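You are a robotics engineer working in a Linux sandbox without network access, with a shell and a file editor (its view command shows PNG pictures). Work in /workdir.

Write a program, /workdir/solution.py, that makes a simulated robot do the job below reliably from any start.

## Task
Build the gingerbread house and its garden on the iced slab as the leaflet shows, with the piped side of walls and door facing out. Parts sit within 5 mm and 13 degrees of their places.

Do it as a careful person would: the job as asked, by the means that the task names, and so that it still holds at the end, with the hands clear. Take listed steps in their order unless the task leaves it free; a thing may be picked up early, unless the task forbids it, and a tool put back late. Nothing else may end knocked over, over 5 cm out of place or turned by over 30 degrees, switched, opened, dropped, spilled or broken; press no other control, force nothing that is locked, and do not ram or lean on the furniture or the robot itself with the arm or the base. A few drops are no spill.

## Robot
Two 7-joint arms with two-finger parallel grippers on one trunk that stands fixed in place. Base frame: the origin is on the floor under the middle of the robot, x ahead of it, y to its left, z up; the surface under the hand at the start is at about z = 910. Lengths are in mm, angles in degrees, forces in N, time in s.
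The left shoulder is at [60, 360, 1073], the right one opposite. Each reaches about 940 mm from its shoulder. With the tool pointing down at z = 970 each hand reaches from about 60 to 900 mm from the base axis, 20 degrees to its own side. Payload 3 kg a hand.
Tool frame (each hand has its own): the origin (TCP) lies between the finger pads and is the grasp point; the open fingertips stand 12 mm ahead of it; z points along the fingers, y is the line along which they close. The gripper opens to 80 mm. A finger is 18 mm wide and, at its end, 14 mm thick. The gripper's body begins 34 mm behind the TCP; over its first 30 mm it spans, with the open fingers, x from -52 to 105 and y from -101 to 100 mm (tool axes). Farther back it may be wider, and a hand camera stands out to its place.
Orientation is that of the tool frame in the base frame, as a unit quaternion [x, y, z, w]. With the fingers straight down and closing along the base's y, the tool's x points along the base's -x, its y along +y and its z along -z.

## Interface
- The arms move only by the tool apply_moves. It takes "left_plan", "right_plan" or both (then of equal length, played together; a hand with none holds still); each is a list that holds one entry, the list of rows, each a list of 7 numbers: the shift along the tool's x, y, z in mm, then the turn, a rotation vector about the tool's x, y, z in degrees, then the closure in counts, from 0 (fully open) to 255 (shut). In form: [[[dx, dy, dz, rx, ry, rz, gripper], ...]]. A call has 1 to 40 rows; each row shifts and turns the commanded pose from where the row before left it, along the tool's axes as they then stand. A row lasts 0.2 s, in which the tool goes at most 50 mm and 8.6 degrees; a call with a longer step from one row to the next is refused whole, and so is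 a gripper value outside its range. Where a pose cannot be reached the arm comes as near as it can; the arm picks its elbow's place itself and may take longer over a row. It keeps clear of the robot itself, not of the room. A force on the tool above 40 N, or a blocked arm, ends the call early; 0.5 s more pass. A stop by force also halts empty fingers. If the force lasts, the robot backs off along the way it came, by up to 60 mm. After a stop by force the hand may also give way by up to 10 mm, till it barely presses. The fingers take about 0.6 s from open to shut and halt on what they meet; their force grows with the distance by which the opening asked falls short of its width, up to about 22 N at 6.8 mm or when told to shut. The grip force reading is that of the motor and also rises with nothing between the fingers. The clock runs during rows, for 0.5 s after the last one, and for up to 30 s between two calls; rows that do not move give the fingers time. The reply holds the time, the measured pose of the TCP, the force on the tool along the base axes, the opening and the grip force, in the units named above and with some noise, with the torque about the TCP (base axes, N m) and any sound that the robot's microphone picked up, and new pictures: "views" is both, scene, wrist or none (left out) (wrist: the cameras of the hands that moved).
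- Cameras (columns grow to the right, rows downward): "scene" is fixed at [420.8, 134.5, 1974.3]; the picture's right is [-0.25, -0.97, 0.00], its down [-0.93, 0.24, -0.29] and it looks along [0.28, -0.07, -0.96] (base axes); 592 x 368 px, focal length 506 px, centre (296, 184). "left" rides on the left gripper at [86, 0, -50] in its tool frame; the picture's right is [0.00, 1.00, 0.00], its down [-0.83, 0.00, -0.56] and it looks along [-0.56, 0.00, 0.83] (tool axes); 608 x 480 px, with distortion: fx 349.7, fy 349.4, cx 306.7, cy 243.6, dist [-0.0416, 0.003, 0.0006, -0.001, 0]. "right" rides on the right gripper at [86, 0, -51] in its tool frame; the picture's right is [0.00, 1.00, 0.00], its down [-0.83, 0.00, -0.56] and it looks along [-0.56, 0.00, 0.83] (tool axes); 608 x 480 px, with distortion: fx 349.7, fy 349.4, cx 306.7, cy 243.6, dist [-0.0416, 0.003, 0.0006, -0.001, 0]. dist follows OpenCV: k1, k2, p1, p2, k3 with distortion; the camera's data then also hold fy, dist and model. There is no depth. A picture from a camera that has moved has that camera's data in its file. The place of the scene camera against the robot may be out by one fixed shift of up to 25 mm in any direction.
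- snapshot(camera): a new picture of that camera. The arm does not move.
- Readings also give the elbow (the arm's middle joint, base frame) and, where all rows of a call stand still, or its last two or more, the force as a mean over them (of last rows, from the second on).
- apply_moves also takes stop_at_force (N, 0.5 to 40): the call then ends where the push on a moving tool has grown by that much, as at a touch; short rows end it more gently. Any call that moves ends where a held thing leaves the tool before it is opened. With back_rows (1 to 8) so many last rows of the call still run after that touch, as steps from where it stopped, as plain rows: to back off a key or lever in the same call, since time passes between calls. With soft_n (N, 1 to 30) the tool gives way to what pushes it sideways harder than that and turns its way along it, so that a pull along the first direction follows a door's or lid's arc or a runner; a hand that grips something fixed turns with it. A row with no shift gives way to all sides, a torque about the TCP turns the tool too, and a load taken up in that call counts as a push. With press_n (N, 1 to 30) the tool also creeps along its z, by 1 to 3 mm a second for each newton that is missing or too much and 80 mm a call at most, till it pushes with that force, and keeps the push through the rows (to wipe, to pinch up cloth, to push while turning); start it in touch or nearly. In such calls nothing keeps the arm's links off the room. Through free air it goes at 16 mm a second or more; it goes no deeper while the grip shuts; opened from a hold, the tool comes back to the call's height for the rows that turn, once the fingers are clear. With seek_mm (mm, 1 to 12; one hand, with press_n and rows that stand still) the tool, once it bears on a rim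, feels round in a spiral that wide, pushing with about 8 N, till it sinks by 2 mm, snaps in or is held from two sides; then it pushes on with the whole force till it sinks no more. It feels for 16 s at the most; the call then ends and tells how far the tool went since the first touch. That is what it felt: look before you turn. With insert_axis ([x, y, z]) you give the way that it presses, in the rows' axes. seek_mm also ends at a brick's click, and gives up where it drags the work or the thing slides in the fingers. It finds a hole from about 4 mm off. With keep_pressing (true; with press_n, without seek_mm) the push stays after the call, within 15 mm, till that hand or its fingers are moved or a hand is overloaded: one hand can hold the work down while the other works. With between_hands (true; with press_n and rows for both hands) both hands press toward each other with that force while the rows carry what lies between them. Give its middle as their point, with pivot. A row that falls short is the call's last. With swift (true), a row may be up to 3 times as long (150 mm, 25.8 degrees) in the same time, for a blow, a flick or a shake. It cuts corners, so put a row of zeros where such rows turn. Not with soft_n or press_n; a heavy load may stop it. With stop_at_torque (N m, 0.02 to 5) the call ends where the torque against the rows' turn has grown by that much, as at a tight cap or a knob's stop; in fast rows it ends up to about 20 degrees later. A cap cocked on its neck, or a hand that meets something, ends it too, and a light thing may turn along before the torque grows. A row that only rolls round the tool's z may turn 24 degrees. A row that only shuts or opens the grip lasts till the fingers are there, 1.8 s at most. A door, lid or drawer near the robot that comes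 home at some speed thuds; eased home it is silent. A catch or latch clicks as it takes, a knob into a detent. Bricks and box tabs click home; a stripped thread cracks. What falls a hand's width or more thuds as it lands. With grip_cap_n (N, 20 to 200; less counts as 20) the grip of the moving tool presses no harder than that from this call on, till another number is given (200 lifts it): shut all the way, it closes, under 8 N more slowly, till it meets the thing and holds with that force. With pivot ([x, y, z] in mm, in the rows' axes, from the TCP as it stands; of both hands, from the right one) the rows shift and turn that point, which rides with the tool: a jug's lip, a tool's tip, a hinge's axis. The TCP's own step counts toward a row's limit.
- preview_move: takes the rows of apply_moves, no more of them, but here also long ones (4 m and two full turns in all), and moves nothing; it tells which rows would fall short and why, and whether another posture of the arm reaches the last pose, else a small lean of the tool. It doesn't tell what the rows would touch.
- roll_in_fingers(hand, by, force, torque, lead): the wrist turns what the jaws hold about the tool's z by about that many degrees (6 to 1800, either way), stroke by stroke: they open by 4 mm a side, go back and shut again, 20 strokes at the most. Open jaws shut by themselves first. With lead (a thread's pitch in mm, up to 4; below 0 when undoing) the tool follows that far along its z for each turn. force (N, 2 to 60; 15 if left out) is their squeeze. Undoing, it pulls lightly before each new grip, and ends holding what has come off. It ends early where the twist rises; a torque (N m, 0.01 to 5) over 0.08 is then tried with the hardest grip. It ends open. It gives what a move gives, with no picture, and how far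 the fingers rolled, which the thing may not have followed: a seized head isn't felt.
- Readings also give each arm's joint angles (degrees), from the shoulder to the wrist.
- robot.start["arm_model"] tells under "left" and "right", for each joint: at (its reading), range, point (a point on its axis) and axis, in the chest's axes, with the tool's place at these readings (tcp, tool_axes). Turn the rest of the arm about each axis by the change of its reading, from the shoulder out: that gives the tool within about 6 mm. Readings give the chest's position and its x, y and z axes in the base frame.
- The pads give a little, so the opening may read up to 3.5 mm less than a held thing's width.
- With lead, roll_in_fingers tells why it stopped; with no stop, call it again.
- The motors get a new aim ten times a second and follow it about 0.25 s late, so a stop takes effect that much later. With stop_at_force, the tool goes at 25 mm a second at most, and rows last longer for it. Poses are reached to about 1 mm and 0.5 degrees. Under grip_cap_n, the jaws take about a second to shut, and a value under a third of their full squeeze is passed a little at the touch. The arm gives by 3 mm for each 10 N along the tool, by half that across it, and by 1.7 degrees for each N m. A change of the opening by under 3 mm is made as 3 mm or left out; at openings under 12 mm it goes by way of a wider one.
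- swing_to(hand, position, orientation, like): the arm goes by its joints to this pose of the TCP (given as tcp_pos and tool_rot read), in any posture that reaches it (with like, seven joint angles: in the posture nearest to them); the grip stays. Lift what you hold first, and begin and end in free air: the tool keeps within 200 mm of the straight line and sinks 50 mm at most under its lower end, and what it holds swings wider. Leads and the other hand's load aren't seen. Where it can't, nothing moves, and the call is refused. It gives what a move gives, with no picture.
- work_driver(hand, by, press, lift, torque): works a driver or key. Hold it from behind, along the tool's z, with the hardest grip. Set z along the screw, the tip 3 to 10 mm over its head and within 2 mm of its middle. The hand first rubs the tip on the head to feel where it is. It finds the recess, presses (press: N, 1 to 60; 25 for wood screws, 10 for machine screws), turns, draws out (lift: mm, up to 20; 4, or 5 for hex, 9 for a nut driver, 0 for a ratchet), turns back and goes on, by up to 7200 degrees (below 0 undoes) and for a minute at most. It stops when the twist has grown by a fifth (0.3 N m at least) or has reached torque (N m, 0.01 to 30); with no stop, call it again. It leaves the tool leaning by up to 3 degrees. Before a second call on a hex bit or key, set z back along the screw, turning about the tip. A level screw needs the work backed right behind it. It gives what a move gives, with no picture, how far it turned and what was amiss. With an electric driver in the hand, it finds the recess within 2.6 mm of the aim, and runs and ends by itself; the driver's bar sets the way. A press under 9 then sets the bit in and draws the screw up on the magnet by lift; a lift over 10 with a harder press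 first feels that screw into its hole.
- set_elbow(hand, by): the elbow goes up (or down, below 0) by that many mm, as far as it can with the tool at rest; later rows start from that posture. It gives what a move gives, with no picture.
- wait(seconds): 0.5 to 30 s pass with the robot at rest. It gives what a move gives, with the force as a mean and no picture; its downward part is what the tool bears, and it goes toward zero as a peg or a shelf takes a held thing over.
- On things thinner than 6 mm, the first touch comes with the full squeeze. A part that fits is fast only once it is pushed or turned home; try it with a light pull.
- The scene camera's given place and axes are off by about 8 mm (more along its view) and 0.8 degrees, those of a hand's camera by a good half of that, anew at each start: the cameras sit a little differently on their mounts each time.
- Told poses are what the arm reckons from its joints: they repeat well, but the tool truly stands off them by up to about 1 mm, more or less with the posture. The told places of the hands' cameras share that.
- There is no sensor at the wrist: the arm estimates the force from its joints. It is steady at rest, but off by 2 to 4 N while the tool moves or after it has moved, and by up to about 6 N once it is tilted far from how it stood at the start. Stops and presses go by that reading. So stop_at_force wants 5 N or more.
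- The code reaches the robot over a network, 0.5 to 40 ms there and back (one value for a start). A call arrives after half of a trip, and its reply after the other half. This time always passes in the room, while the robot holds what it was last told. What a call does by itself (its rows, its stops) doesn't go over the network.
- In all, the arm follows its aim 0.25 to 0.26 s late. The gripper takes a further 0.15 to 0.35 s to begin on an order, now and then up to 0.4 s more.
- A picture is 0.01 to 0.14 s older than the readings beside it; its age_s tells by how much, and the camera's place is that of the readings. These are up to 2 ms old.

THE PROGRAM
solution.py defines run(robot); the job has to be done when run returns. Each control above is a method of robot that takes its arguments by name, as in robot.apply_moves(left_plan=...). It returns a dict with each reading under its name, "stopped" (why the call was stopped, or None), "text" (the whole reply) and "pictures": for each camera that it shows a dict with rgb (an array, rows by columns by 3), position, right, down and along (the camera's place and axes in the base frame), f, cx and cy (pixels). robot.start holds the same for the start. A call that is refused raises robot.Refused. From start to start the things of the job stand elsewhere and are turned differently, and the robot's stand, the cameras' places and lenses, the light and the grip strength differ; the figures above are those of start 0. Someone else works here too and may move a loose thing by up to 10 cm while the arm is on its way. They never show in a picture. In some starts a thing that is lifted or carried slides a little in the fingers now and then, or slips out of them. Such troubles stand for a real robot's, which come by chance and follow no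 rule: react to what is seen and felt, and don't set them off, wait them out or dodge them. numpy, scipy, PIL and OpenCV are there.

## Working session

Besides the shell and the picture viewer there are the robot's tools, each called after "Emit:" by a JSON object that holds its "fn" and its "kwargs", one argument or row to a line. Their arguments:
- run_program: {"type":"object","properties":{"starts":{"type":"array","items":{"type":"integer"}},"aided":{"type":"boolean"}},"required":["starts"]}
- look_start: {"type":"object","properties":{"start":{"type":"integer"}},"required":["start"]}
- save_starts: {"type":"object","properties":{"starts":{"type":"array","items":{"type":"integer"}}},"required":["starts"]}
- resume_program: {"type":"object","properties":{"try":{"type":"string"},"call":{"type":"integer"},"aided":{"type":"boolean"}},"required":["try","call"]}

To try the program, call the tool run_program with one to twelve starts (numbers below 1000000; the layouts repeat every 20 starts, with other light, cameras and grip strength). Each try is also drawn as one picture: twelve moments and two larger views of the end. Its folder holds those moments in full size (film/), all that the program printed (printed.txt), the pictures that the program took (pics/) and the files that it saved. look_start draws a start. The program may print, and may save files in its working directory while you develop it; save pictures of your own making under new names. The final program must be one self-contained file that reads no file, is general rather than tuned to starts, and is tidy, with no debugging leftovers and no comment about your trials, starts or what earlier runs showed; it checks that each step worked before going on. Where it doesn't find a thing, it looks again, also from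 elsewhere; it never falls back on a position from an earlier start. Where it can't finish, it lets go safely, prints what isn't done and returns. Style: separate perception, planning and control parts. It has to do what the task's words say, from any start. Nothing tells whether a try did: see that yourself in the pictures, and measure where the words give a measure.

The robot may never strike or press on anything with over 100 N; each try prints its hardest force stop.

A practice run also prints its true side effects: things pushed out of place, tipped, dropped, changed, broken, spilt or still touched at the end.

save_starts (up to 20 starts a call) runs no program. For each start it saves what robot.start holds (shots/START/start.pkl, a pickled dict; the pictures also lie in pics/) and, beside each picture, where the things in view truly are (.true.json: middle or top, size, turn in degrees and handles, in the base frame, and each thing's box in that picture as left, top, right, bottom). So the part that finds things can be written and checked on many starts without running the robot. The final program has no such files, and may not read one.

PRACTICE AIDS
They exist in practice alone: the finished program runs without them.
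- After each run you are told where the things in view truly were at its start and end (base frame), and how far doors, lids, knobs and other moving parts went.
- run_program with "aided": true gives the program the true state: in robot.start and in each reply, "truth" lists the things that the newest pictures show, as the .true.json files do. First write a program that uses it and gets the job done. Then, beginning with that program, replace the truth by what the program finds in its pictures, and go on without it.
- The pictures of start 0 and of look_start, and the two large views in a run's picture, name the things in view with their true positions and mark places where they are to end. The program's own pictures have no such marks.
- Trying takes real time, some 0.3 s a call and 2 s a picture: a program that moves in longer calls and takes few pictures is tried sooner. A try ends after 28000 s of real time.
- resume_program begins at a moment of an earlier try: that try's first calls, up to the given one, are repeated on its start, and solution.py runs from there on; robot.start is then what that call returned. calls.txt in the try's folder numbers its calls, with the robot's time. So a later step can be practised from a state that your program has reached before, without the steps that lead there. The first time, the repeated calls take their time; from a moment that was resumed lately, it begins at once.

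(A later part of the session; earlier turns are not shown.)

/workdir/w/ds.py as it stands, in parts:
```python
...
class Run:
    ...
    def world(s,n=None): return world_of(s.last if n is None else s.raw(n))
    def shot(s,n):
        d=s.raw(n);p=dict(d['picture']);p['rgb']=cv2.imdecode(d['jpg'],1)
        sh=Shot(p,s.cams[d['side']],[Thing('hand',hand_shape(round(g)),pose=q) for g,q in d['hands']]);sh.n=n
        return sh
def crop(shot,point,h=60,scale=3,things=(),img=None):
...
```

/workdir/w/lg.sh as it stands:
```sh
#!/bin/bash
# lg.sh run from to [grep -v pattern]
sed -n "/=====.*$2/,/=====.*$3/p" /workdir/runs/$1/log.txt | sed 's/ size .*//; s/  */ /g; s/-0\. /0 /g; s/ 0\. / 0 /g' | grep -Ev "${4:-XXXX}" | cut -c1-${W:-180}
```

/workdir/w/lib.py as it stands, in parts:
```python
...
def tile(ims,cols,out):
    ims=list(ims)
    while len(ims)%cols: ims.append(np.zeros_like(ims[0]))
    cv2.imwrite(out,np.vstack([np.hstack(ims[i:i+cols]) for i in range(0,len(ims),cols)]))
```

Emit:
{"fn": "run_program", "kwargs": {
  "starts": [60,85,87],
  "aided": true
}}

```text
start 60: the program ran to its end; ended at 4936 s after 2669 calls; force stops 0; side effects: none; picture: runs/015_start60/film.png
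truly, at the start (base frame, mm): iced cake slab middle [682.0, 40.0, 919.0], turned -88.0 degrees; plain gable wall middle [778.0, 454.0, 968.0], turned -74.0 degrees; star gable wall middle [735.0, 442.0, 968.0], turned -74.0 degrees; gingerbread side wall middle [692.0, 429.0, 950.0], turned -74.0 degrees; gingerbread roof panel middle [750.0, -192.0, 944.0], turned -98.0 degrees; gingerbread fence middle [605.0, 404.0, 941.0], turned -74.0 degrees; peppermint stick middle [644.0, -172.0, 953.0], turned -98.0 degrees; gingerbread side wall middle [649.0, 417.0, 950.0], turned -74.0 degrees; gingerbread roof panel middle [738.0, -276.0, 944.0], turned -98.0 degrees; gingerbread fence middle [562.0, 391.0, 941.0], turned -74.0 degrees; peppermint stick middle [637.0, -222.0, 953.0], turned -98.0 degrees; wafer roll middle [592.0, -271.0, 928.0], turned 177.0 degrees; chocolate door middle [672.0, 283.0, 947.0], turned -74.0 degrees; gingerbread chimney middle [619.0, -350.0, 977.0], turned -98.0 degrees; green tree biscuit middle [816.0, 325.0, 956.0], turned -74.0 degrees; white tree biscuit middle [744.0, 304.0, 961.0], turned -74.0 degrees
truly, at the end (base frame, mm): iced cake slab middle [676.0, 40.0, 919.0], turned -88.0 degrees; plain gable wall middle [830.0, 434.0, 927.0], turned -75.0 degrees; star gable wall middle [668.0, 39.0, 965.0], turned -88.0 degrees; gingerbread side wall middle [719.0, 88.0, 948.0], turned -178.0 degrees; gingerbread roof panel middle [528.0, -208.0, 934.0], turned -139.0 degrees; gingerbread fence middle [569.0, 109.0, 939.0], turned -87.0 degrees; peppermint stick middle [571.0, 62.0, 951.0], turned 51.0 degrees; gingerbread side wall middle [724.0, 2.0, 948.0], turned 2.0 degrees; gingerbread roof panel middle [752.0, -22.0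, 954.0], turned -88.0 degrees; gingerbread fence middle [576.0, -38.0, 939.0], turned -88.0 degrees; peppermint stick middle [574.0, 10.0, 951.0], turned -1.0 degrees; wafer roll middle [720.0, 37.0, 957.0], turned 90.0 degrees; chocolate door middle [671.0, 282.0, 947.0], turned -74.0 degrees; gingerbread chimney middle [688.0, -48.0, 939.0], turned -90.0 degrees; green tree biscuit middle [815.0, 324.0, 956.0], turned -74.0 degrees; white tree biscuit middle [743.0, 304.0, 961.0], turned -74.0 degrees
84 setbacks; FAILED FAILED FAILED FAILED FAILED FAILED FAILED FAILED FAILED FAILED

start 85: the program ran to its end; ended at 4800 s after 2655 calls; force stops 0; side effects: none; picture: runs/015_start85/film.png
truly, at the start (base frame, mm): iced cake slab middle [681.0, 50.0, 919.0], turned -90.0 degrees; plain gable wall middle [827.0, 404.0, 968.0], turned -90.0 degrees; star gable wall middle [782.0, 404.0, 968.0], turned -90.0 degrees; gingerbread side wall middle [737.0, 404.0, 950.0], turned -90.0 degrees; gingerbread roof panel middle [772.0, -181.0, 944.0], turned -93.0 degrees; gingerbread fence middle [647.0, 404.0, 941.0], turned -90.0 degrees; peppermint stick middle [665.0, -170.0, 953.0], turned -93.0 degrees; gingerbread side wall middle [692.0, 404.0, 950.0], turned -90.0 degrees; gingerbread roof panel middle [768.0, -266.0, 944.0], turned -93.0 degrees; gingerbread fence middle [602.0, 405.0, 941.0], turned -90.0 degrees; peppermint stick middle [662.0, -220.0, 953.0], turned -93.0 degrees; wafer roll middle [772.0, -396.0, 928.0], turned -80.0 degrees; chocolate door middle [676.0, 269.0, 947.0], turned -90.0 degrees; gingerbread chimney middle [655.0, -350.0, 977.0], turned -93.0 degrees; green tree biscuit middle [826.0, 269.0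, 956.0], turned -90.0 degrees; white tree biscuit middle [751.0, 269.0, 961.0], turned -90.0 degrees
truly, at the end (base frame, mm): iced cake slab middle [681.0, 50.0, 919.0], turned -90.0 degrees; plain gable wall middle [768.0, 50.0, 966.0], turned -90.0 degrees; star gable wall middle [694.0, 49.0, 965.0], turned -90.0 degrees; gingerbread side wall middle [737.0, 404.0, 950.0], turned -90.0 degrees; gingerbread roof panel middle [770.0, -176.0, 944.0], turned -93.0 degrees; gingerbread fence middle [576.0, 124.0, 939.0], turned -90.0 degrees; peppermint stick middle [576.0, 76.0, 951.0], turned -54.0 degrees; gingerbread side wall middle [692.0, 404.0, 950.0], turned -90.0 degrees; gingerbread roof panel middle [726.0, 10.0, 1003.0], turned -89.0 degrees; gingerbread fence middle [576.0, -25.0, 939.0], turned -91.0 degrees; peppermint stick middle [576.0, 23.0, 951.0], turned -65.0 degrees; wafer roll middle [759.0, -289.0, 928.0], turned 90.0 degrees; chocolate door middle [675.0, 269.0, 947.0], turned -91.0 degrees; gingerbread chimney middle [656.0, -344.0, 977.0], turned -92.0 degrees; green tree biscuit middle [826.0, 268.0, 956.0], turned -90.0 degrees; white tree biscuit middle [738.0, 268.0, 959.0], turned -90.0 degrees
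truly, parts that move: island near top drawer slides from 0 (shut) to 482 (open) mm: 0 at the start, 0 to 0 on the way, 0 at the end
115 setbacks; FAILED FAILED FAILED FAILED FAILED FAILED FAILED FAILED FAILED FAILED FAILED FAILED FAILED

start 87: the program ran to its end; ended at 1204 s after 728 calls; force stops 0; side effects: ginger roof0 is still touched; picture: runs/015_start87/film.png
truly, at the start (base frame, mm): iced cake slab middle [685.0, 40.0, 919.0], turned -91.0 degrees; plain gable wall middle [806.0, 437.0, 968.0], turned -86.0 degrees; star gable wall middle [761.0, 434.0, 968.0], turned -86.0 degrees; gingerbread side wall middle [716.0, 431.0, 950.0], turned -86.0 degrees; gingerbread roof panel middle [775.0, -180.0, 944.0], turned -90.0 degrees; gingerbread fence middle [626.0, 425.0, 941.0], turned -86.0 degrees; peppermint stick middle [667.0, -175.0, 953.0], turned -90.0 degrees; gingerbread side wall middle [671.0, 428.0, 950.0], turned -86.0 degrees; gingerbread roof panel middle [775.0, -265.0, 944.0], turned -90.0 degrees; gingerbread fence middle [581.0, 422.0, 941.0], turned -86.0 degrees; peppermint stick middle [667.0, -225.0, 953.0], turned -90.0 degrees; wafer roll middle [693.0, -427.0, 916.0], turned 109.0 degrees; chocolate door middle [665.0, 292.0, 947.0], turned -86.0 degrees; gingerbread chimney middle [667.0, -355.0, 977.0], turned -90.0 degrees; green tree biscuit middle [815.0, 302.0, 956.0], turned -86.0 degrees; white tree biscuit middle [740.0, 297.0, 961.0], turned -86.0 degrees
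truly, at the end (base frame, mm): iced cake slab middle [679.0, 42.0, 919.0], turned -91.0 degrees; plain gable wall middle [776.0, 40.0, 965.0], turned -91.0 degrees; star gable wall middle [682.0, 42.0, 966.0], turned -92.0 degrees; gingerbread side wall middle [725.0, 87.0, 948.0], turned 179.0 degrees; gingerbread roof panel middle [708.0, 54.0, 1049.0], turned -101.0 degrees; gingerbread fence middle [627.0, 425.0, 941.0], turned -86.0 degrees; peppermint stick middle [667.0, -175.0, 953.0], turned -90.0 degrees; gingerbread side wall middle [722.0, -6.0, 948.0], turned -1.0 degrees; gingerbread roof panel middle [779.0, -258.0, 944.0], turned -91.0 degrees; gingerbread fence middle [582.0, 422.0, 941.0], turned -86.0 degrees; peppermint stick middle [667.0, -225.0, 953.0], turned -90.0 degrees; wafer roll middle [693.0, -427.0, 916.0], turned 109.0 degrees; chocolate door middle [666.0, 291.0, 947.0], turned -86.0 degrees; gingerbread chimney middle [732.0, -45.0, 975.0], turned -91.0 degrees; green tree biscuit middle [816.0, 302.0, 956.0], turned -86.0 degrees; white tree biscuit middle [741.0, 297.0, 961.0], turned -86.0 degrees
98 setbacks; FAILED FAILED FAILED FAILED FAILED FAILED FAILED FAILED FAILED FAILED FAILED FAILED FAILED FAILED
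```

```bash
cd /workdir; for s in 60 85 87; do echo "## $s"; grep -E "PRINT" runs/015_start$s/log.txt | cut -c1-170 | uniq -f2 -c | head -14; done
```

```text
## 60
      1 [154 65s] PRINT Setback (lowering the plain gable): the left arm did not arrive (stopped in row 6 (left hand): the held thing left the tool; the commanded pose is now the
      1 [157 65s] PRINT Setback (set in the plain gable): it slipped out of the fingers.
      3 [164 71s] PRINT Setback (set in the plain gable): no hand can take it as it lies.
      1 [176 82s] PRINT FAILED set in the plain gable
      2 [397 107s] PRINT Setback (lowering the door): it is not seen in the fingers.
      1 [410 114s] PRINT Setback (set in the door): it does not go in as it is held.
      2 [433 125s] PRINT Setback (lowering the door): it is not seen in the fingers.
      1 [446 133s] PRINT Setback (set in the door): it does not go in as it is held.
      2 [489 146s] PRINT Setback (lowering the door): it is not seen in the fingers.
      1 [502 154s] PRINT Setback (set in the door): it does not go in as it is held.
      2 [525 166s] PRINT Setback (lowering the door): it is not seen in the fingers.
      1 [538 173s] PRINT Setback (set in the door): it does not go in as it is held.
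      1 [538 173s] PRINT FAILED set in the door
      1 [595 185s] PRINT Setback (set in the right roof panel): it is not seen in its place after it was let go.
## 85
      1 [57 47s] PRINT Setback (ready the red gumdrop): the left arm did not arrive (out of reach).
      2 [81 50s] PRINT Setback (ready the red gumdrop): the right arm did not arrive (out of reach).
      1 [135 55s] PRINT Setback (ready the red gumdrop): the left arm did not arrive (out of reach).
      1 [135 55s] PRINT FAILED ready the red gumdrop
      1 [167 61s] PRINT Setback (lowering the plain gable): the left arm did not arrive (stopped in row 5 (left hand): the held thing left the tool; the commanded pose is now the
      1 [170 61s] PRINT Setback (set in the plain gable): it slipped out of the fingers.
      1 [249 72s] PRINT Setback (set in the star gable): it is not seen in its place after it was let go.
      3 [284 102s] PRINT Setback (set in the star gable): the fingers met something on their way to it.
      1 [316 115s] PRINT FAILED set in the star gable
      1 [360 118s] PRINT Setback (lowering the left side wall): it stopped 60 mm and 1 degrees from its place.
      1 [383 120s] PRINT Setback (lowering the left side wall): it stopped 61 mm and 1 degrees from its place.
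      1 [390 120s] PRINT Setback (set in the left side wall): it does not go in as it is held.
      1 [435 126s] PRINT Setback (lowering the left side wall): it stopped 61 mm and 0 degrees from its place.
      1 [464 127s] PRINT Setback (lowering the left side wall): it stopped 61 mm and 1 degrees from its place.
## 87
      1 [59 50s] PRINT Setback (ready the red gumdrop): the right arm did not arrive (out of reach).
      2 [389 89s] PRINT Setback (lowering the door): it is not seen in the fingers.
      1 [402 96s] PRINT Setback (set in the door): it does not go in as it is held.
      2 [425 107s] PRINT Setback (lowering the door): it is not seen in the fingers.
      1 [438 115s] PRINT Setback (set in the door): it does not go in as it is held.
      2 [461 127s] PRINT Setback (lowering the door): it is not seen in the fingers.
      1 [474 134s] PRINT Setback (set in the door): it does not go in as it is held.
      2 [497 147s] PRINT Setback (lowering the door): it is not seen in the fingers.
      1 [510 155s] PRINT Setback (set in the door): it does not go in as it is held.
      1 [510 155s] PRINT FAILED set in the door
      2 [531 164s] PRINT Setback (lowering the right roof panel): it is not seen in the fingers.
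      1 [544 172s] PRINT Setback (set in the right roof panel): it does not go in as it is held.
      2 [567 183s] PRINT Setback (lowering the right roof panel): it is not seen in the fingers.
      1 [580 191s] PRINT Setback (set in the right roof panel): it does not go in as it is held.
```

```bash
cd /workdir; w/lg.sh 015_start60 "plain gable" "star gable" | head -30; awk '$1>=140 && $1<=158' runs/015_start60/moves.txt | sed 's/  */ /g' | cut -c1-220
```

```text
[136 64s] ===== set in the plain gable
[140 64s] recognise [52, 53] plain gable True 236/293 217/229 [778.47 454.24 967.98] z [0 0 1.] belief-truth [ 0.47 0.24 -0.02]
[140 64s] plan plain gable left [0.18 0.07 0 ] 25 25 [ 0 0. 72.] [ 0.01 -0.26 -0.97]
[142 65s] fit [52, 53, 54] plain gable 108/114+109/115+84/98 d[-0.02 0.08 0.28 0.04 -0.05 0.01]
[144 65s] opening left 25 25.0 0.0
[146 65s] feel left short 0.9 [-1.8 0.7 1.3]
[148 65s] opening left 0 6.5 26.2
[153 65s] fit [55] slab 680/695 d[ 0.31 0.56 0 0 0 0 ]
[154 65s] TEXT ['stopped in row 6 (left hand): the held thing left the tool; the commanded pose is now the measured one']
[154 65s] PRINT Setback (lowering the plain gable): the left arm did not arrive (stopped in row 6 (left hand): the held thing left the tool; the commanded pose is now the measured 
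[157 65s] PRINT Setback (set in the plain gable): it slipped out of the fingers.
[164 71s] recognise [56, 57, 58] plain gable True 23/231 22/226 320/490 16/280 324/488 32/374 325/488 33/401 352/593 39/410 358/593 37/476 78/410 185/561 47/328 50/370 [830.83 434.
[164 71s] plan plain gable NONE
[164 71s] plan plain gable NONE
[164 71s] PRINT Setback (set in the plain gable): no hand can take it as it lies.
[170 76s] recognise [59, 60, 61] plain gable True 374/504 24/304 373/504 24/329 404/609 24/445 222/491 46/371 376/504 45/392 406/609 37/578 402/609 42/584 23/367 33/384 [830.17 433
[170 76s] plan plain gable NONE
[170 76s] plan plain gable NONE
[170 76s] PRINT Setback (set in the plain gable): no hand can take it as it lies.
[176 82s] recognise [62, 63, 64] plain gable True 378/504 20/297 379/504 22/335 410/609 20/434 194/429 48/372 374/504 42/389 411/609 37/548 410/609 38/577 34/371 34/386 [830.22 433
[176 82s] plan plain gable NONE
[176 82s] plan plain gable NONE
[176 82s] PRINT Setback (set in the plain gable): no hand can take it as it lies.
[176 82s] PRINT FAILED set in the plain gable
[176 82s] ===== set in the star gable
141 left 21 [-0.24 0.34 0.17 0.21 0.1 -0.16] [ 774. 469. 1051.3] [-2.1 0.9 1.1] 80.0 0.2 [-12 32 0 76 16 71 -91] 
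143 left 1 [-0. 0. 0. 0. -0. 0.] [ 774. 469. 1051.3] [-2. 0.8 1. ] 25.0 0.1 [-12 32 0 76 16 71 -91] 
144 left 1 [-0. 0. 0. 0. -0. 0.] [ 774. 469. 1051.3] [-2.2 0.8 1. ] 25.0 0.0 [-12 32 0 76 16 71 -91] 
145 left 4 [-0.19 0.15 0.11 -0.2 0.01 -0.1 ] [ 775.6 462.8 1027.5] [-0.9 1.8 2.2] 25.0 0.0 [-12 33 0 79 16 68 -92] 
146 left 8 [ 0.83 -0.35 0.05 0.03 0.03 0.45] [777.5 454.9 993.5] [-1.8 0.7 1.3] 25.0 0.0 [-11 35 0 81 17 64 -92] 
147 left 1 [ 0.07 0.03 -0.12 0. 0. 0. ] [777.5 455. 993.6] [-1.8 0.8 1.8] 6.5 26.8 [-11 35 0 81 17 64 -92] 
148 left 1 [0. 0. 0. 0. 0. 0.] [777.5 455. 993.6] [-1.5 0.9 1.8] 6.5 26.2 [-11 35 0 81 17 64 -92] 
149 left 1 [0. 0. 0. 0. 0. 0.] [777.5 455. 993.6] [-1.7 0.7 1.7] 6.5 26.5 [-11 35 0 81 17 64 -92] 
150 left 6 [-0.68 0.28 -0.06 -0.09 -0.06 0.05] [ 778.5 453.7 1014. ] [-1.5 1.5 -1.2] 6.5 26.6 [-11 34 0 79 16 66 -91] 
151 left 1 [ 0.15 0.03 0.17 0.16 0.02 -0.02] [ 778.5 453.8 1013.8] [-1.4 1.5 -1.2] 6.5 26.6 [-11 34 0 79 16 66 -91] 
152 right 14 [-0.18 -0.5 -0.13 0.09 0. 0.2 ] [ 616.6 -104. 1122.7] [-1.2 -0.2 -0.3] 80.0 0.0 [ 13 -3 11 124 22 31 -37] 
154 left 24 [ 317.52 27.15 -135.81 -3.23 -0.15 -11.38] [ 776.3 386.7 1072.7] [-0.3 1.1 1. ] 0.2 0.1 [ -7 30 2 78 15 71 -86] stopped in row 6 (left hand): 
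155 left 1 [-0.6 -0.12 -0.36 0. -0. -0. ] [ 776.3 386.2 1073.2] [-0.8 0.5 0.5] 0.2 0.2 [ -7 30 2 78 15 71 -86] 
156 left 1 [ 0.03 -0. 0.1 0. -0. -0. ] [ 776.3 386.2 1073.1] [-0.9 0.6 0.7] 0.2 0.1 [ -7 30 2 78 15 71 -86] 
157 left 1 [-0. 0. 0. 0. -0. -0.] [ 776.3 386.2 1073.1] [-0.7 0.7 0.5] 0.2 0.2 [ -7 30 2 78 15 71 -86] 
158 left 10 [0.48 0.36 0.44 0.01 0.13 0.03] [ 761. 402.4 1035.7] [-1.5 0.7 0.8] 0.2 0.2 [ 1 29 -6 83 4 68 -51] 
```

```bash
cd /workdir; awk '$1>=40 && $1<=60' runs/015_start85/moves.txt | sed 's/  */ /g' | cut -c1-220;  awk '$1>=152 && $1<=170' runs/015_start85/moves.txt | sed 's/  */ /g' | cut -c1-220
```

```text
41 left 1 [ 0.07 -0.1 -0.08 -0. -0. 0. ] [ 477.3 -123.5 968.3] [ 0.6 -0.8 -1.3] 39.1 0.0 [ 40 16 14 121 -87 35 -63] 
42 left 1 [ 0.06 -0.01 0.08 -0. -0. 0. ] [ 477.4 -123.5 968.3] [ 0.6 -0.7 -1.4] 39.1 0.0 [ 40 16 14 121 -87 35 -63] 
43 left 5 [-0.08 -0.77 0.45 -0.11 -0.25 0.37] [ 496. -124.8 949.3] [-0.9 0.3 -1.9] 39.1 0.1 [ 39 20 13 118 -89 36 -64] 
44 left 8 [-0.36 0.52 0.43 0.19 0.02 -0.24] [ 522.1 -129.2 926.4] [-0.3 -0.4 -1.4] 39.1 0.1 [ 41 25 9 113 -91 34 -62] 
45 left 1 [ 0. 0. -0. -0. 0. 0.] [ 522.1 -129.2 926.4] [-0.3 -0.4 -1.4] 20.1 6.6 [ 41 25 9 113 -91 34 -62] 
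46 left 1 [ 0. 0. -0. -0. 0. 0.] [ 522.1 -129.2 926.4] [-0.3 -0.3 -1.3] 20.1 7.1 [ 41 25 9 113 -91 34 -62] 
47 left 1 [ 0. 0. -0. -0. 0. 0.] [ 522.1 -129.2 926.4] [-0.3 -0.3 -1.4] 20.1 7.5 [ 41 25 9 113 -91 34 -62] 
48 left 6 [ 0.17 -0.47 -0.32 0.19 0.02 -0.24] [ 522. -128.2 947.3] [ 0. 1.1 -2.8] 20.1 6.8 [ 41 23 10 114 -88 34 -64] 
49 right 2 [-0.5 0. 0. 0.23 0.11 0.11] [ 470.5 -360. 1170. ] [ 0.3 -0.2 -0.3] 80.0 0.0 [ 6 -27 -5 131 -2 76 2] 
50 left 43 [ -9.67 9.91 -22.57 -0.68 -0.68 11.37] [ 560.2 -307.7 982.9] [-0.5 0. -0.8] 20.1 7.0 [ 51 46 7 72 -51 40 63] out of reach
51 left 1 [-0.36 0. -0.22 0.04 0. 0.1 ] [ 560.3 -307.8 983.3] [-0.6 -0.1 -0.8] 20.1 6.7 [ 51 46 7 72 -51 40 62] 
52 right 2 [-0.4 -0.1 0. 0.23 0.11 0.11] [ 470.4 -360.1 1170. ] [ 0.3 -0.1 -0.6] 80.0 0.1 [ 6 -27 -5 131 -2 76 2] 
53 left 40 [ 0.27 0.1 1.02 -0.15 -0.42 -0.4 ] [ 523. -128.9 946.5] [-1.7 0.6 -1.6] 20.1 6.5 [ 41 23 9 114 -88 34 -65] 
54 left 6 [-0.26 -0.35 -0.06 0.07 0.41 0.35] [ 521.9 -128.3 926.8] [-1.4 1.3 -1.8] 20.1 7.1 [ 42 25 9 114 -92 34 -62] 
55 left 1 [ 0.01 0.1 0.01 -0. -0. 0. ] [ 521.9 -128.4 926.8] [-1.4 1.3 -1.8] 39.4 0.0 [ 42 25 9 114 -92 34 -62] 
56 left 1 [ 0. -0. 0. -0. -0. 0.] [ 521.9 -128.4 926.8] [-1.4 1.3 -1.8] 39.4 0.1 [ 42 25 9 114 -92 34 -62] 
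57 left 8 [-0.21 0.28 0.02 -0. -0. 0. ] [ 476.1 -123.3 965.2] [ 0. 0.2 -2.2] 39.4 0.1 [ 43 16 11 121 -87 36 -64] 
58 left 31 [0.5 0.5 1.4 0.23 0.11 0.11] [ 469.5 360.5 1168.6] [-0.2 0. -2.6] 39.4 0.1 [ 11 -28 -9 132 -4 76 4] 
59 right 13 [-0.15 0.07 -1.73 -0.39 -0.22 -0.05] [ 505.6 -123.2 1028.9] [ 0.2 -0.4 -0.2] 80.0 0.0 [ 14 -5 14 131 1 53 42] 
152 left 15 [-0.97 -0.25 0.18 0.01 -0.23 -0.18] [ 791.5 368.2 1113.4] [ 1.4 -0.1 -1.4] 79.7 0.1 [ 13 37 -22 62 12 83 39] 
154 left 23 [-0.58 -0.15 -0.05 0.1 0.07 0.07] [ 827. 418.5 1052. ] [-0.1 1.2 -2.1] 79.7 0.0 [ -9 51 1 44 14 87 -99] 
156 left 1 [-0.03 0. -0.1 0. 0. -0. ] [ 827. 418.5 1052.1] [-0.1 1.2 -2. ] 24.8 0.0 [ -9 51 1 44 14 87 -99] 
157 left 1 [ 0. 0. 0. 0. 0. -0.] [ 827. 418.5 1052.1] [-0.1 1.2 -2. ] 24.8 0.1 [ -9 51 1 44 14 87 -99] 
158 left 5 [ 0.34 -0.4 -0.09 0.15 -0.09 0.09] [ 826.7 413.1 1027.9] [-0.3 -0.2 -2.3] 24.8 0.1 [ -8 49 1 50 14 82 -100] 
159 left 9 [ 0.49 0.14 -0.26 0.23 -0.01 0.08] [827.4 404.3 994.2] [-0.8 0.8 -0.2] 24.8 0.0 [ -8 49 1 56 14 77 -100] 
160 left 1 [-0.1 -0.2 0.03 -0.4 0.24 0.05] [827.2 404.2 994.2] [-0.6 0.6 -0.2] 6.5 25.5 [ -7 49 1 57 14 76 -100] 
161 left 1 [ 0. 0. 0. -0. 0. -0.] [827.2 404.2 994.2] [-0.6 0.6 -0.1] 6.5 26.1 [ -7 49 1 57 14 76 -100] 
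162 left 1 [ 0. 0. 0. -0. 0. -0.] [827.2 404.2 994.2] [-0.6 0.6 -0.2] 6.5 26.5 [ -7 49 1 57 14 76 -100] 
163 left 5 [-0.32 0.84 0.58 -0.02 -0.42 0.03] [ 828.1 403.3 1013.6] [ 1.1 1.5 -2. ] 6.5 25.7 [ -8 49 2 53 14 80 -100] 
164 left 1 [ 0.03 0.1 0.1 0. 0. -0. ] [ 828.2 403.3 1013.5] [ 1.2 1.5 -2. ] 6.5 26.5 [ -8 49 2 53 14 80 -100] 
165 right 13 [-0.21 -0.23 -0.96 0.18 0.12 0.02] [ 676.1 -42.8 1123. ] [-0.1 -1.3 0.1] 80.0 0.1 [143 -44 -98 96 -47 59 8] 
167 left 22 [ 285.98 51.55 -117.21 -0.38 -0.19 0.22] [ 819.7 356.6 1062.9] [ 0.3 0.2 -1.6] 0.9 0.0 [ -5 44 2 54 14 82 -95] stopped in row 5 (left hand): 
168 left 1 [ 0.15 -0. 0.17 0.16 -0. -0.02] [ 819.7 356.7 1062.7] [ 0.6 0.8 -1.8] 0.9 0.0 [ -5 45 2 54 14 82 -95] 
169 left 1 [ 0.12 -0. 0.07 -0. -0. 0. ] [ 819.7 356.8 1062.6] [ 0.6 0.8 -1.8] 0.9 0.0 [ -5 45 2 54 14 82 -95] 
170 left 1 [-0.03 0. -0.1 -0. -0. 0. ] [ 819.7 356.8 1062.7] [ 0.5 0.8 -1.8] 0.9 0.0 [ -5 45 2 54 14 82 -95] 
```

```bash
cd /workdir; for r in runs/010* runs/015*; do echo "## $r picks: $(grep -c 'opening.* \(0\|8.2\|12.3\|18.5\) ' $r/log.txt)"; grep -E "=====|TEXT.*left the tool" $r/log.txt | grep -B1 "left the tool" | grep -v '^--' | cut -c1-110; done; grep -h "TEXT" runs/015*/log.txt | sed 's/.*TEXT//; s/[0-9.-]\+/N/g' | cut -c1-200 | sort | uniq -c | sort -rn | head -20
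```

```text
## runs/010_start60 picks: 10
## runs/010_start61 picks: 20
## runs/010_start62 picks: 35
[343 140s] ===== set in the right side wall
[358 142s]    TEXT ['stopped in row 7 (left hand): the held thing left the tool; the commanded pose is now the
## runs/010_start66 picks: 10
## runs/010_start73 picks: 23
## runs/010_start75 picks: 17
## runs/015_start60 picks: 32
[136 64s] ===== set in the plain gable
[154 65s]    TEXT ['stopped in row 6 (left hand): the held thing left the tool; the commanded pose is now the 
[763 257s] ===== set in the left roof panel
[782 259s]    TEXT ['stopped in row 12 (right hand): the held thing left the tool; the commanded pose is now t
[2219 796s] ===== set in the yellow gumdrop
[2348 840s]    TEXT ['stopped in row 1 (right hand): the held thing left the tool; the commanded pose is now t
## runs/015_start85 picks: 43
[148 60s] ===== set in the plain gable
[167 61s]    TEXT ['stopped in row 5 (left hand): the held thing left the tool; the commanded pose is now the 
## runs/015_start87 picks: 14
     27  ['left hand out of reach, approached as far as the arm can: row N (row N: the arm would meet the other arm; short by N mm and N degrees)']
     23  ['right hand out of reach, approached as far as the arm can: row N (row N: joint N at its end (N is at the shoulder); short by N mm and N degrees)']
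     13  ["stopped in row N (left hand): the force on the tool changed by as much as was asked; the commanded pose now lies on the row's line, as far along as the tool got"]
      5  ['right hand out of reach, approached as far as the arm can: row N (row N: the arm would meet the other arm; short by N mm and N degrees)']
      4  ["stopped in row N (right hand): the force on the tool changed by as much as was asked; the commanded pose now lies on the row's line, as far along as the tool got"]
      2  ['stopped in row N (right hand): the held thing left the tool; the commanded pose is now the measured one']
      2  ['stopped in row N (left hand): the held thing left the tool; the commanded pose is now the measured one']
      2  ['right hand out of reach, approached as far as the arm can: row N (row N: joint N, N at its end (N is at the shoulder); short by N mm and N degrees)']
      1  ['right hand out of reach, approached as far as the arm can: row N (row N: joint N at its end (N is at the shoulder); short by N mm and N degrees)', 'heard: thud']
```

```bash
cd /workdir; awk '$1>=775 && $1<=783' runs/015_start60/moves.txt | sed 's/  */ /g' | cut -c1-220; echo; awk '$1>=2343 && $1<=2349' runs/015_start60/moves.txt | sed 's/  */ /g' | cut -c1-220; echo; awk '$1>=352 && $1<=359' runs/010_start62/moves.txt | sed 's/  */ /g' | cut -c1-220; for s in 60 85 87; do echo "## $s"; grep -E "=====|measured" runs/015_start$s/log.txt | sed 's/belief.*//; s/  */ /g; s/\[[0-9]* [0-9]*s\]//; s/measured.*in hand//; s/===== set in the//' | awk '/^ *\[/{gsub(/[][]/,""); printf " (%.0f %.0f %.0f)", $1,$3,$5; next} {printf "\n%s", $0}' | grep "(" | cut -c1-200; done
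```

```text
775 right 1 [-0.32 0.67 0.17 0.28 0.37 0.25] [ 750. -193.9 957.4] [-1.1 1.6 -1.7] 16.2 19.9 [ 6 27 7 104 28 31 -63] 
776 right 1 [ 0. 0. 0. 0. -0. -0.] [ 750. -193.9 957.4] [-0.8 1.5 -1.8] 16.2 19.6 [ 6 27 7 104 28 31 -63] 
777 right 1 [ 0.07 -0.06 -0.04 0. -0. -0. ] [ 750. -194. 957.4] [-1.1 1.6 -1.9] 16.2 19.8 [ 6 27 7 104 28 31 -63] 
778 right 6 [ 0.26 -0.4 -0.26 0.05 -0.3 0.18] [ 750.2 -195.2 977.8] [-1.8 0.8 -1.5] 16.2 19.5 [ 5 25 7 104 28 32 -62] 
779 right 1 [ 0.05 0.08 -0.03 0. 0. 0. ] [ 750.1 -195.2 977.8] [-1.9 1. -1.4] 16.2 19.7 [ 5 25 7 104 28 32 -62] 
780 left 10 [ 0.98 -0.43 0.32 -0.27 -0.11 -0.12] [ 719.3 261.4 1195.4] [-1. 0.5 1.1] 80.0 0.1 [-13 20 19 77 15 82 -86] 
782 right 19 [ 89.99 -54.11 2.42 -3.77 -11.11 6.88] [ 728.9 -16.2 1073.5] [-0.4 1.6 -0.5] 0.0 0.0 [ 30 30 -2 80 -8 56 -29] stopped in row 12 (right hand)
783 right 1 [-0.6 0.56 -0.37 -0.04 -0.18 -0.13] [ 728.6 -15.4 1073.8] [-0.2 1.9 -1.1] 0.0 0.1 [ 30 30 -2 80 -8 56 -29] 

2343 right 1 [-0.48 -0.59 0.11 -0.06 -0.1 0. ] [ 566.7 -316.3 999.7] [ 1.9 0.6 -1. ] 39.0 0.0 [-23 -2 28 131 1 51 66] 
2344 right 1 [ 0. 0. 0. 0. -0. -0.] [ 566.7 -316.3 999.7] [ 1.9 0.5 -0.8] 39.0 0.1 [-23 -2 28 131 1 51 66] 
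2345 right 4 [-0.32 0.64 -0.63 -0.18 0.03 -0.24] [ 567.3 -315.7 976.3] [ 2.1 1.3 -1.4] 39.0 0.0 [-23 1 28 133 -1 47 66] 
2346 right 9 [-0.61 0.39 0.18 -0.08 -0.03 -0.14] [ 567.1 -316.2 940.5] [ 1.5 0.9 -0.5] 39.0 0.0 [-22 5 27 134 -4 41 68] 
2347 right 1 [ 0.14 -0.04 -0.1 0.24 -0.27 0.41] [ 567. -316.1 940.6] [ 1.4 0.1 -0.7] 19.2 16.7 [-22 5 27 134 -4 42 69] 
2348 right 1 [-0. 0. 0. 0. -0. -0.] [ 567. -316.1 940.6] [ 1.2 0. -0.8] 19.0 3.8 [-22 5 27 134 -4 42 69] stopped in row 1 (right hand):
2349 right 1 [-0. 0. 0. 0. -0. -0.] [ 567. -316.1 940.6] [ 1.4 0.2 -0.7] 19.0 3.7 [-22 5 27 134 -4 42 69] 

352 left 8 [ 0.38 0.02 -0.23 -0.19 0.04 -0.09] [703.7 322.4 964.9] [ 0.4 0.5 -1.6] 25.2 None
353 left 3 [ 0.1 0.01 -0. 0. -0. -0. ] [703.7 322.5 964.9] [ 0.5 0.7 -1.6] 6.6 None
354 left 5 [-0.22 0.08 0.27 -0.19 0.04 -0.09] [703.8 321.8 984.4] [-0.2 0.4 -1.8] 6.6 None
355 left 3 [-0.1 -0.01 0. 0. -0. -0. ] [703.8 321.7 984.4] [-0.1 0.4 -1.9] 6.6 None
356 right 8 [ 0.98 0.15 -0.12 -0.03 0.04 0.06] [ 558. -213.8 1137.7] [-0.4 0. -1. ] 80.1 None
358 left 24 [-18.29 320.17 25.9 0.97 0.86 67.68] [ 700. 234.8 1027.8] [ 2. -1. -0.5] 0.0 stopped in row 7 (left hand): the held thing left the tool; the commanded pose is now the measured one
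359 left 3 [-0. 0. 0. -0. -0. 0.] [ 700. 234.8 1027.8] [ 1.7 -1.4 -1.4] 0.0 None
## 60
 TEXT ['stopped in row 6 (left hand): the held thing left the tool; the commanded pose is now the measured one']
 PRINT Setback (lowering the plain gable): the left arm did not arrive (stopped in row 6 (left hand): the held thing left the tool; the commanded pose is now the measured one).
  star gable (0 -0 1) (1 0 1) (0 -0 0)
  left side wall (0 -1 0) (0 -1 0) (-0 -0 0) (-0 -0 0)
  right side wall (-1 -0 0) (-1 -1 0) (-1 0 1) (-1 0 2) (-1 1 1) (-1 1 2)
  chimney (-0 -0 0) (-0 -0 0) (-1 -0 0)
  door (0 -0 2) (1 -0 1) (1 0 1)
  right roof panel (1 -0 -1) (2 -1 -1) (1 -0 0) (0 -0 0) (1 0 -2) (-0 1 1) (1 -0 -2) (1 0 -1) (0 -1 -0)
 TEXT ['stopped in row 12 (right hand): the held thing left the tool; the commanded pose is now the measured one']
 PRINT Setback (lowering the left roof panel): the right arm did not arrive (stopped in row 12 (right hand): the held thing left the tool; the commanded pose is now the measured one).
  wafer roll (0 0 -0) (0 1 -0) (0 0 0)
  red gumdrop (-0 2 -0) (-0 2 -0) (-0 2 -0) (-1 2 -0)
  yellow gumdrop (1 0 -7) (1 2 -11) (1 1 -11)
 TEXT ['stopped in row 1 (right hand): the held thing left the tool; the commanded pose is now the measured one'] (2 -0 -15) (3 -1 -16)
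  right fence (-1 1 -0) (-1 0 -1) (-1 0 -1) (-1 0 -1) (-0 0 -1) (-0 1 -0) (-0 0 -0) (-0 1 -0)
  left fence (-1 1 -0) (-1 0 0) (-1 0 -0)
  left stick (1 1 0) (1 1 0) (1 1 1)
  right stick (0 0 -0) (0 0 -0) (-0 0 0)
## 85
 TEXT ['stopped in row 5 (left hand): the held thing left the tool; the commanded pose is now the measured one']
 PRINT Setback (lowering the plain gable): the left arm did not arrive (stopped in row 5 (left hand): the held thing left the tool; the commanded pose is now the measured one). (0 0 0) (0 1 -0) (0 1 -
  star gable (1 -0 0) (1 0 -0) (0 0 -0)
  left side wall (1 -0 -0) (1 1 0) (0 0 0) (0 1 0) (1 -0 -1) (1 1 0) (1 1 0) (0 -0 -0) (0 -1 -0) (-1 -1 0) (-1 -1 0) (-0 -0 0) (-0 -1 -0) (-0 -0 0) (-0 -0 0) (-1 -1 -0) (-1 -0 -1) (-0 0 -0) (-1 1 0) (
  right roof panel (2 -2 -0) (2 -1 -1) (2 -2 -0) (2 -1 -0) (2 -1 -0) (2 -2 -0) (2 -2 -0) (2 -1 -0)
  green gumdrop (0 0 -4) (1 -0 -5) (1 -0 -5) (1 1 -5)
  yellow gumdrop (2 0 -13) (2 -0 -12) (2 1 -13) (2 0 -11) (2 1 -11) (2 0 -11) (-0 7 4) (1 1 -7) (1 1 -8) (1 1 -9) (1 1 -9) (-0 2 -4) (0 1 -6) (1 2 -8) (1 1 -8) (1 2 -8) (2 6 8) (1 2 -6) (0 1 -6) (2 5 
  right fence (1 1 0) (0 1 0) (1 1 -0) (1 1 -1)
  left fence (1 -0 -0) (1 -1 -0) (1 -0 -1)
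  left stick (0 1 0) (-0 1 0) (0 1 0)
  right stick (1 0 -1) (1 0 -1) (1 0 -1)
## 87
  plain gable (0 0 0) (-0 -0 0) (-0 0 0)
  star gable (-1 -0 -0) (-1 0 0) (-1 1 0)
  left side wall (1 -1 -0) (1 -1 -0) (1 -0 -1) (1 -0 -2) (1 0 -3) (1 0 -3) (1 2 -3)
  right side wall (0 -0 -0) (0 -0 -1) (0 -0 -1) (1 -1 -1)
  chimney (-1 -1 -0) (-1 -1 0) (-1 -0 0)
  door (0 -1 -11) (0 -1 -1) (0 -1 -1)
  right roof panel (-0 -1 0) (6 -0 -0) (7 -0 -0)
```

```bash
cd /workdir; W=230 w/lg.sh 015_start87 "the door" "right roof" | head -34
```

```text
[345 75s] ===== set in the door
[349 76s] recognise [115, 116] door True 102/144 56/87 [665.97 292.4 946.69] z [-0.01 0 1. ] belief-truth [-0.03 0.4 -0.31]
[349 77s] plan door left [2.98 0.41 0.82] 50 50 [-7.5 0 27. ] [ 0.26 -0.01 -0.97]
[351 78s] fit [115, 116, 117] door 49/66+51/78+39/44 d[-0.25 -0.04 0.05 0.03 0.2 -0.34]
[353 78s] opening left 50 50.0 0.1
[355 78s] feel left short 0.5 [-0.6 -1.2 -0.4]
[357 78s] opening left 0 31.1 18.2
[362 78s] fit [118] slab 355/372 d[ 0.05 0.24 0 0. 0 -0.01]
[365 79s] fit [119, 120] door 3/5+6/14 d[-2.72 -0.17 0.04 0.01 -0.83 -0.07] slab 354/372+197/251 d[ 0.36 -0.24 0 0. 0 0.04]
[365 79s] fit [119] door 3/3 d[ 1.93 0 1.98 0 -1.67 0 ]
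[365 79s] fit [119, 120] door 1/1+8/16 d[ 0.19 -0.05 -1.2 -0.05 -1.19 0.06] slab 354/372+203/270 d[ 0.34 -0.21 0 0. 0 0.04]
[365 79s] fit [119] door 3/3 d[ 0.6 0 -0.16 0 0.25 0 ]
[365 79s] fit [119, 120] door 3/4+9/16 d[-0.27 -0.12 -0.43 -0.27 3.64 0.41] slab 354/372+204/271 d[ 0.34 -0.22 0 0. 0 0.04]
[365 79s] fit [119] door 1/2 d[ 4.53 0 0.98 0 -2.58 0 ]
[365 80s] fit [119, 120] door 1/2+3/15 d[ 0.26 0.39 -0.47 0.03 0.07 0.17] slab 354/372+199/252 d[ 0.34 -0.1 0 0. 0 0.04]
[365 80s] fit [119] door 3/9 d[ 2.24 0 -4.34 0 1.82 0 ]
[365 80s] fit [119, 120] door 0/2+7/15 d[ 1.17 -0.03 -1.67 0 0.95 0.1 ] slab 354/372+203/270 d[ 0.33 -0.2 0 0. 0 0.04]
[365 80s] fit [119] door 9/18 d[ 1.49 0 -0.08 0 0.44 0 ]
[365 80s] fit [119, 120] door 11/21+0/2 d[ 0.56 0.02 0.55 0 0.16 0.03] slab 354/372+205/294 d[ 0.33 -0.19 0 0. 0 0.04]
[365 80s] fit [119] door 0/2 d[0. 0 0. 0 0. 0.]
[365 81s] fit [119, 120] door 2/4+6/14 d[ 3.94 0.38 -2.3 -0.05 0.46 0.16] slab 354/372+203/270 d[ 0.31 -0.1 0 0. 0 0.04]
[365 81s] fit [119] door 4/6 d[ 7.59 0 2.25 0 -10.48 0 ]
[365 81s] fit [119, 120] door 3/3+10/17 d[ 0.58 -0.12 -1.37 -0.23 -0.48 0.38] slab 354/372+204/271 d[ 0.34 -0.23 0 0. 0 0.04]
[365 81s] measured [-15.55 1.06 32.5 -0.1 10.89 -0.21] in hand [ 0.3 -0.12 -0.58 -0.19 -10.95 0.4 ] belief-truth [-0.26 0.35 -2.19]
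[369 81s] fit [121, 122] door 5/16+0/5 d[ 0.77 0 -0.37 0 0.66 0 ] slab 316/339+185/241 d[ 0.05 0.06 0 0 0 -0.02]
[369 81s] fit [121] door 6/8 d[ 0.05 0 -1.65 0 9.09 0 ]
[369 82s] fit [121, 122] door 6/9+6/9 d[ 0.15 -0.06 1.15 0.24 1.28 -0.02] slab 316/347+183/234 d[ 0.08 0.04 0 0 0 -0.02]
[369 82s] measured [ -5.72 0.16 15.17 0.22 -10.42 0.32] in hand [ 0.35 -0.05 -1.13 0.24 -0.59 -0.02] belief-truth [0.37 0.35 0.4 ]
[376 82s] fit [123, 124] door 9/14+0/0 d[ 0.02 0.06 0.24 -0.04 0.01 0.02] slab 335/360+120/143 d[ 0.01 0.13 0 0. 0 -0.01]
[376 82s] measured [-10.11 -0.54 12.47 0.01 -0.16 -0.01] in hand [ 0.38 0.06 -0.88 -0.04 -0.58 0.02] belief-truth [ 0.42 -0.11 0.17]
[382 82s] feel left short 0.7 [ 0.8 -3.6 -0.3]
[389 82s] fit [125, 126] door 5/6+0/0 d[-0.23 -0.1 -0.26 0.04 0.05 -0.01] slab 343/370+102/143 d[-0.03 -0.13 0 0. 0 -0.01]
[389 82s] fit [125] door 5/6 d[-1.15 0 -0.71 0 0.96 0 ]
[389 83s] fit [125, 126] door 4/5+0/0 d[ 0.24 0.01 0.25 -0.01 0.56 0 ] slab 343/370+101/143 d[-0.05 -0.11 0 0. 0 -0.01]
```

```bash
cd /workdir/w; cat > v.py <<'EOF'
"v.py RUN part n1 n2 ... [-h half] : crops round a part in saved shots"
from ds import *
a=sys.argv[1:];h=70
if '-h' in a: i=a.index('-h');h=int(a[i+1]);del a[i:i+2]
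r=Run(a[0]);ims=[]
for n in a[2:]:
    n,_,m=n.partition(':');w=r.world(int(m or n));p=[t for t in [*w.parts,w.slab,w.rack,w.board] if t.name==a[1]][0]
    ims.append(cv2.resize(crop(r.shot(int(n)),p.middle,h,3,[p]),(400,400),interpolation=cv2.INTER_AREA))
tile(ims,min(len(ims),4),'/workdir/pics/v.png')
EOF
python v.py 015_start87 door 119 120 125 126
```

```text
(no output)
```

View /workdir/pics/v.png

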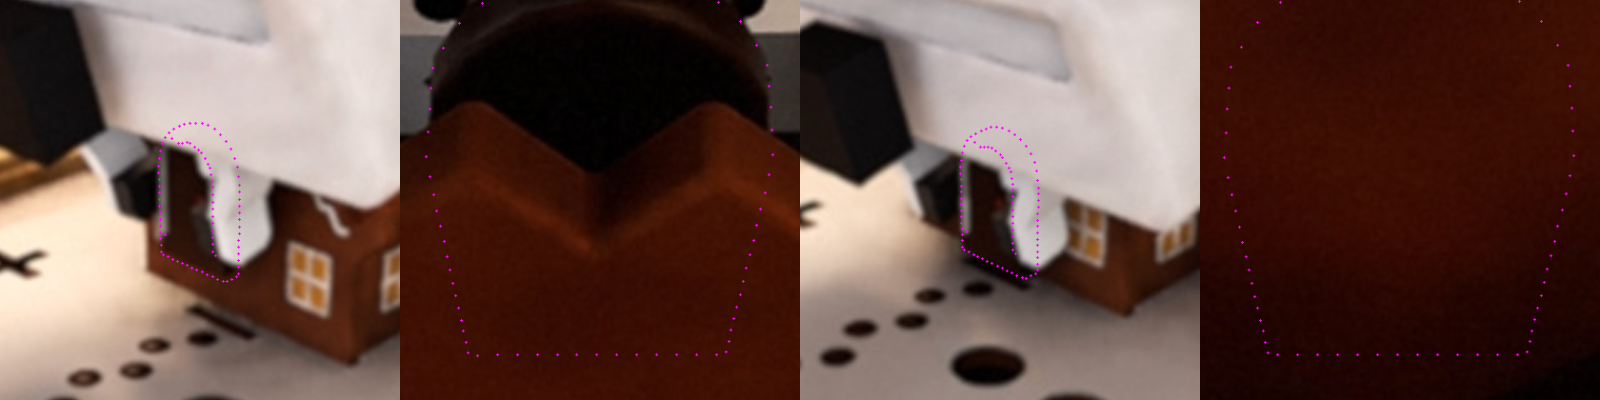

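```bash
cd /workdir; W=200 w/lg.sh 015_start87 "right roof" "left roof" 'fit \[[0-9]*\] right roof' | head -16;  W=200 w/lg.sh 015_start85 "right roof" "left roof" 'fit \[[0-9]*\] right roof' | head -24
```

```text
[510 155s] ===== set in the right roof panel
[514 155s] recognise [160, 161] right roof panel True 209/312 [ 776.22 -264.37 942.09] z [0 0 1.] belief-truth [ 1.22 0.63 -1.91]
[514 156s] plan right roof panel right [1.58 0.15 0.15] 36 36 [0 -1.81 23.76] [ 0.01 0.38 -0.92]
[516 156s] fit [160, 161, 162] right roof panel 91/157+107/157+145/162 d[-0.61 0.15 0.74 -0.24 0.53 0.17]
[518 156s] opening right 36 35.1 0.1
[520 156s] feel right short 0.7 [2.5 1.4 1.2]
[522 156s] opening right 0 16.6 17.0
[528 157s] fit [163] slab 222/241 d[ 0.17 -0.42 0 0. 0 0.14]
[531 157s] fit [164, 165] right roof panel 73/126+46/94 d[-2.32 -1.05 0.01 0.07 -0.54 -1.16] slab 223/242+229/236 d[-0.45 0.42 0 0. 0 -0.03]
[531 158s] fit [164, 165] right roof panel 91/111+22/103 d[ 0.7 1.25 0.4 0.39 0.17 -0.14] slab 224/243+211/216 d[ 0.16 0.41 0 0. 0 -0.02]
[531 158s] fit [164, 165] right roof panel 91/111+22/103 d[ 0.63 1.25 0.39 0.39 0.17 -0.13] slab 224/243+211/216 d[ 0.16 0.41 0 0. 0 -0.02]
[531 158s] fit [164, 165] right roof panel 57/96+16/92 d[ 0.14 0.71 0.06 0.7 -0.51 0.38] slab 222/242+225/234 d[-0.1 0.16 0 0. 0 -0.03]
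[531 159s] fit [164, 165] right roof panel 106/134+23/101 d[-0.07 1.15 0.33 0.39 0.13 -0.37] slab 223/242+213/218 d[ 0.13 0.39 0 0. 0 -0.02]
[531 159s] fit [164, 165] right roof panel 91/111+22/102 d[ 0.49 1.26 0.37 0.4 0.19 -0.13] slab 224/243+211/216 d[ 0.17 0.41 0 0. 0 -0.02]
[531 160s] fit [164, 165] right roof panel 56/96+15/91 d[ 0.95 0.69 0.05 0.7 -0.4 0.38] slab 222/242+225/234 d[-0.11 0.16 0 0 0 -0.03]
[531 160s] fit [164, 165] right roof panel 105/134+21/100 d[ 0.01 1.17 0.35 0.39 0.13 -0.33] slab 223/242+214/219 d[ 0.14 0.4 0 0. 0 -0.02]
[940 263s] ===== set in the right roof panel
[944 264s] recognise [268, 269] right roof panel True 252/312 [ 769.07 -265.81 942.68] z [0.01 0.01 1. ] belief-truth [ 1.07 0.19 -1.32]
[944 264s] plan right roof panel right [1.4 0 0. ] 36 36 [ 0 0. 24.] [ 0 0.61 -0.79]
[946 265s] fit [268, 269, 270] right roof panel 117/156+127/156+137/156 d[ 0.22 -0.02 0.1 0.19 0.19 -0.08]
[949 265s] opening right 36 35.0 0.1
[951 265s] feel right short 0.6 [ 0.1 1.4 -0.6]
[953 265s] opening right 0 16.4 18.0
[959 265s] fit [271] slab 544/576 d[-0.23 -1. 0 0 0 0.03]
[962 266s] fit [272, 273] right roof panel 116/118+36/51 d[ 1.7 -0.57 -1.73 0.3 -0.22 -0.11] slab 547/579+243/244 d[ 0.17 0.7 0 0 0 0 ]
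[962 266s] measured [-2.8 19.86 30.18 -0.34 0.04 0.14] in hand [ 1.7 -0.57 -1.73 0.3 -0.22 -0.11] belief-truth [ 0.3 -0.24 -0.12]
[969 266s] fit [274, 275] right roof panel 121/132+27/44 d[ 0.11 -0.79 0.66 -0.15 -0.31 -0.29] slab 546/578+231/232 d[ 0.01 -0.1 0 0 0 0 ]
[969 266s] measured [-0.7 8.08 10.62 0.83 -0.27 0.33] in hand [ 1.82 -0.81 -1.06 -0.15 -0.53 -0.29] belief-truth [ 0.34 -0.94 -0.96]
[976 267s] fit [276, 277] right roof panel 86/94+30/45 d[-0.13 -0.52 -0.67 0.44 0.24 -0.29] slab 545/579+228/228 d[-0.07 -0.11 0 0 0 0.01]
[976 267s] measured [ 0.27 8.99 11.41 -0.95 0.07 0.29] in hand [ 1.68 -0.52 -1.74 0.44 -0.29 -0.29] belief-truth [ 0.32 -0.51 -0.55]
[982 267s] fit [278, 279] right roof panel 125/133+27/45 d[-0.09 -0.78 0.34 -0.11 0.04 -0.27] slab 544/579+230/231 d[-0.05 0.11 0 0 0 0 ]
[982 267s] measured [-0.03 8.3 10.92 0.79 0.14 -0.36] in hand [ 1.58 -0.79 -1.4 -0.11 -0.25 -0.27] belief-truth [ 0.99 -0.93 -0.58]
[989 267s] fit [280, 281] right roof panel 74/90+28/44 d[ 0.05 -0.45 -0.04 0.53 0.13 -0.3 ] slab 546/579+232/232 d[ 0.11 0.01 0 0 0 -0.01]
[989 267s] measured [-0.64 8.57 10.45 -0.57 -0.19 0.08] in hand [ 1.63 -0.44 -1.44 0.53 -0.12 -0.3 ] belief-truth [ 0.41 -0.2 -0.61]
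[989 267s] PRINT Setback (lowering the right roof panel): it does not hold still in the fingers.
[992 268s] fit [282] slab 544/576 d[-0.18 -0.59 0 0 0 -0.02]
[995 268s] fit [283, 284] right roof panel 120/124+39/54 d[ 0.21 -0.53 -0.17 0.28 -0.13 -0.14] slab 547/578+236/236 d[ 0.14 0.64 0 0 0 0.03]
[995 268s] measured [ 0.42 20.07 28.02 0.04 -0.04 -0.31] in hand [ 1.84 -0.52 -1.6 0.28 -0.25 -0.14] belief-truth [ 0.47 -0.86 -0.75]
[1002 269s] fit [285, 286] right roof panel 79/92+27/43 d[-0.21 -0.59 0.09 0.34 -0.16 -0.17] slab 546/577+232/233 d[ 0.05 0.01 0 0 0 0.01]
[1002 269s] measured [-0.5 8.65 11.01 -0.13 0.16 0.08] in hand [ 1.63 -0.58 -1.51 0.34 -0.4 -0.17] belief-truth [ 0.65 -0.49 -0.17]
```

```bash
cd /workdir/w; python v.py 015_start87 "right roof panel" 160:163 161:163 162 164 165 -h 130; python - <<'EOF'
from ds import *
r=Run('015_start87');w=r.world(163);p=w.parts[6]
# world 162 holds the recognised pose
w=r.world(162);p=w.parts[6]
ims=[cv2.resize(crop(r.shot(n),p.middle,130,3,[p]),(520,520),interpolation=cv2.INTER_AREA) for n in (160,161,162)]
w=r.world(164);p=w.parts[6]
ims+=[cv2.resize(crop(r.shot(n),p.middle,h,3,[p]),(520,520),interpolation=cv2.INTER_AREA) for n,h in ((164,100),(165,240))]
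r=Run('015_start85');w=r.world(274);p=w.parts[6]
ims+=[cv2.resize(crop(r.shot(n),p.middle,h,3,[p]),(520,520),interpolation=cv2.INTER_AREA) for n,h in ((275,240),)]
tile(ims,3,'/workdir/pics/v.png')
EOF
```

```text
(no output)
```

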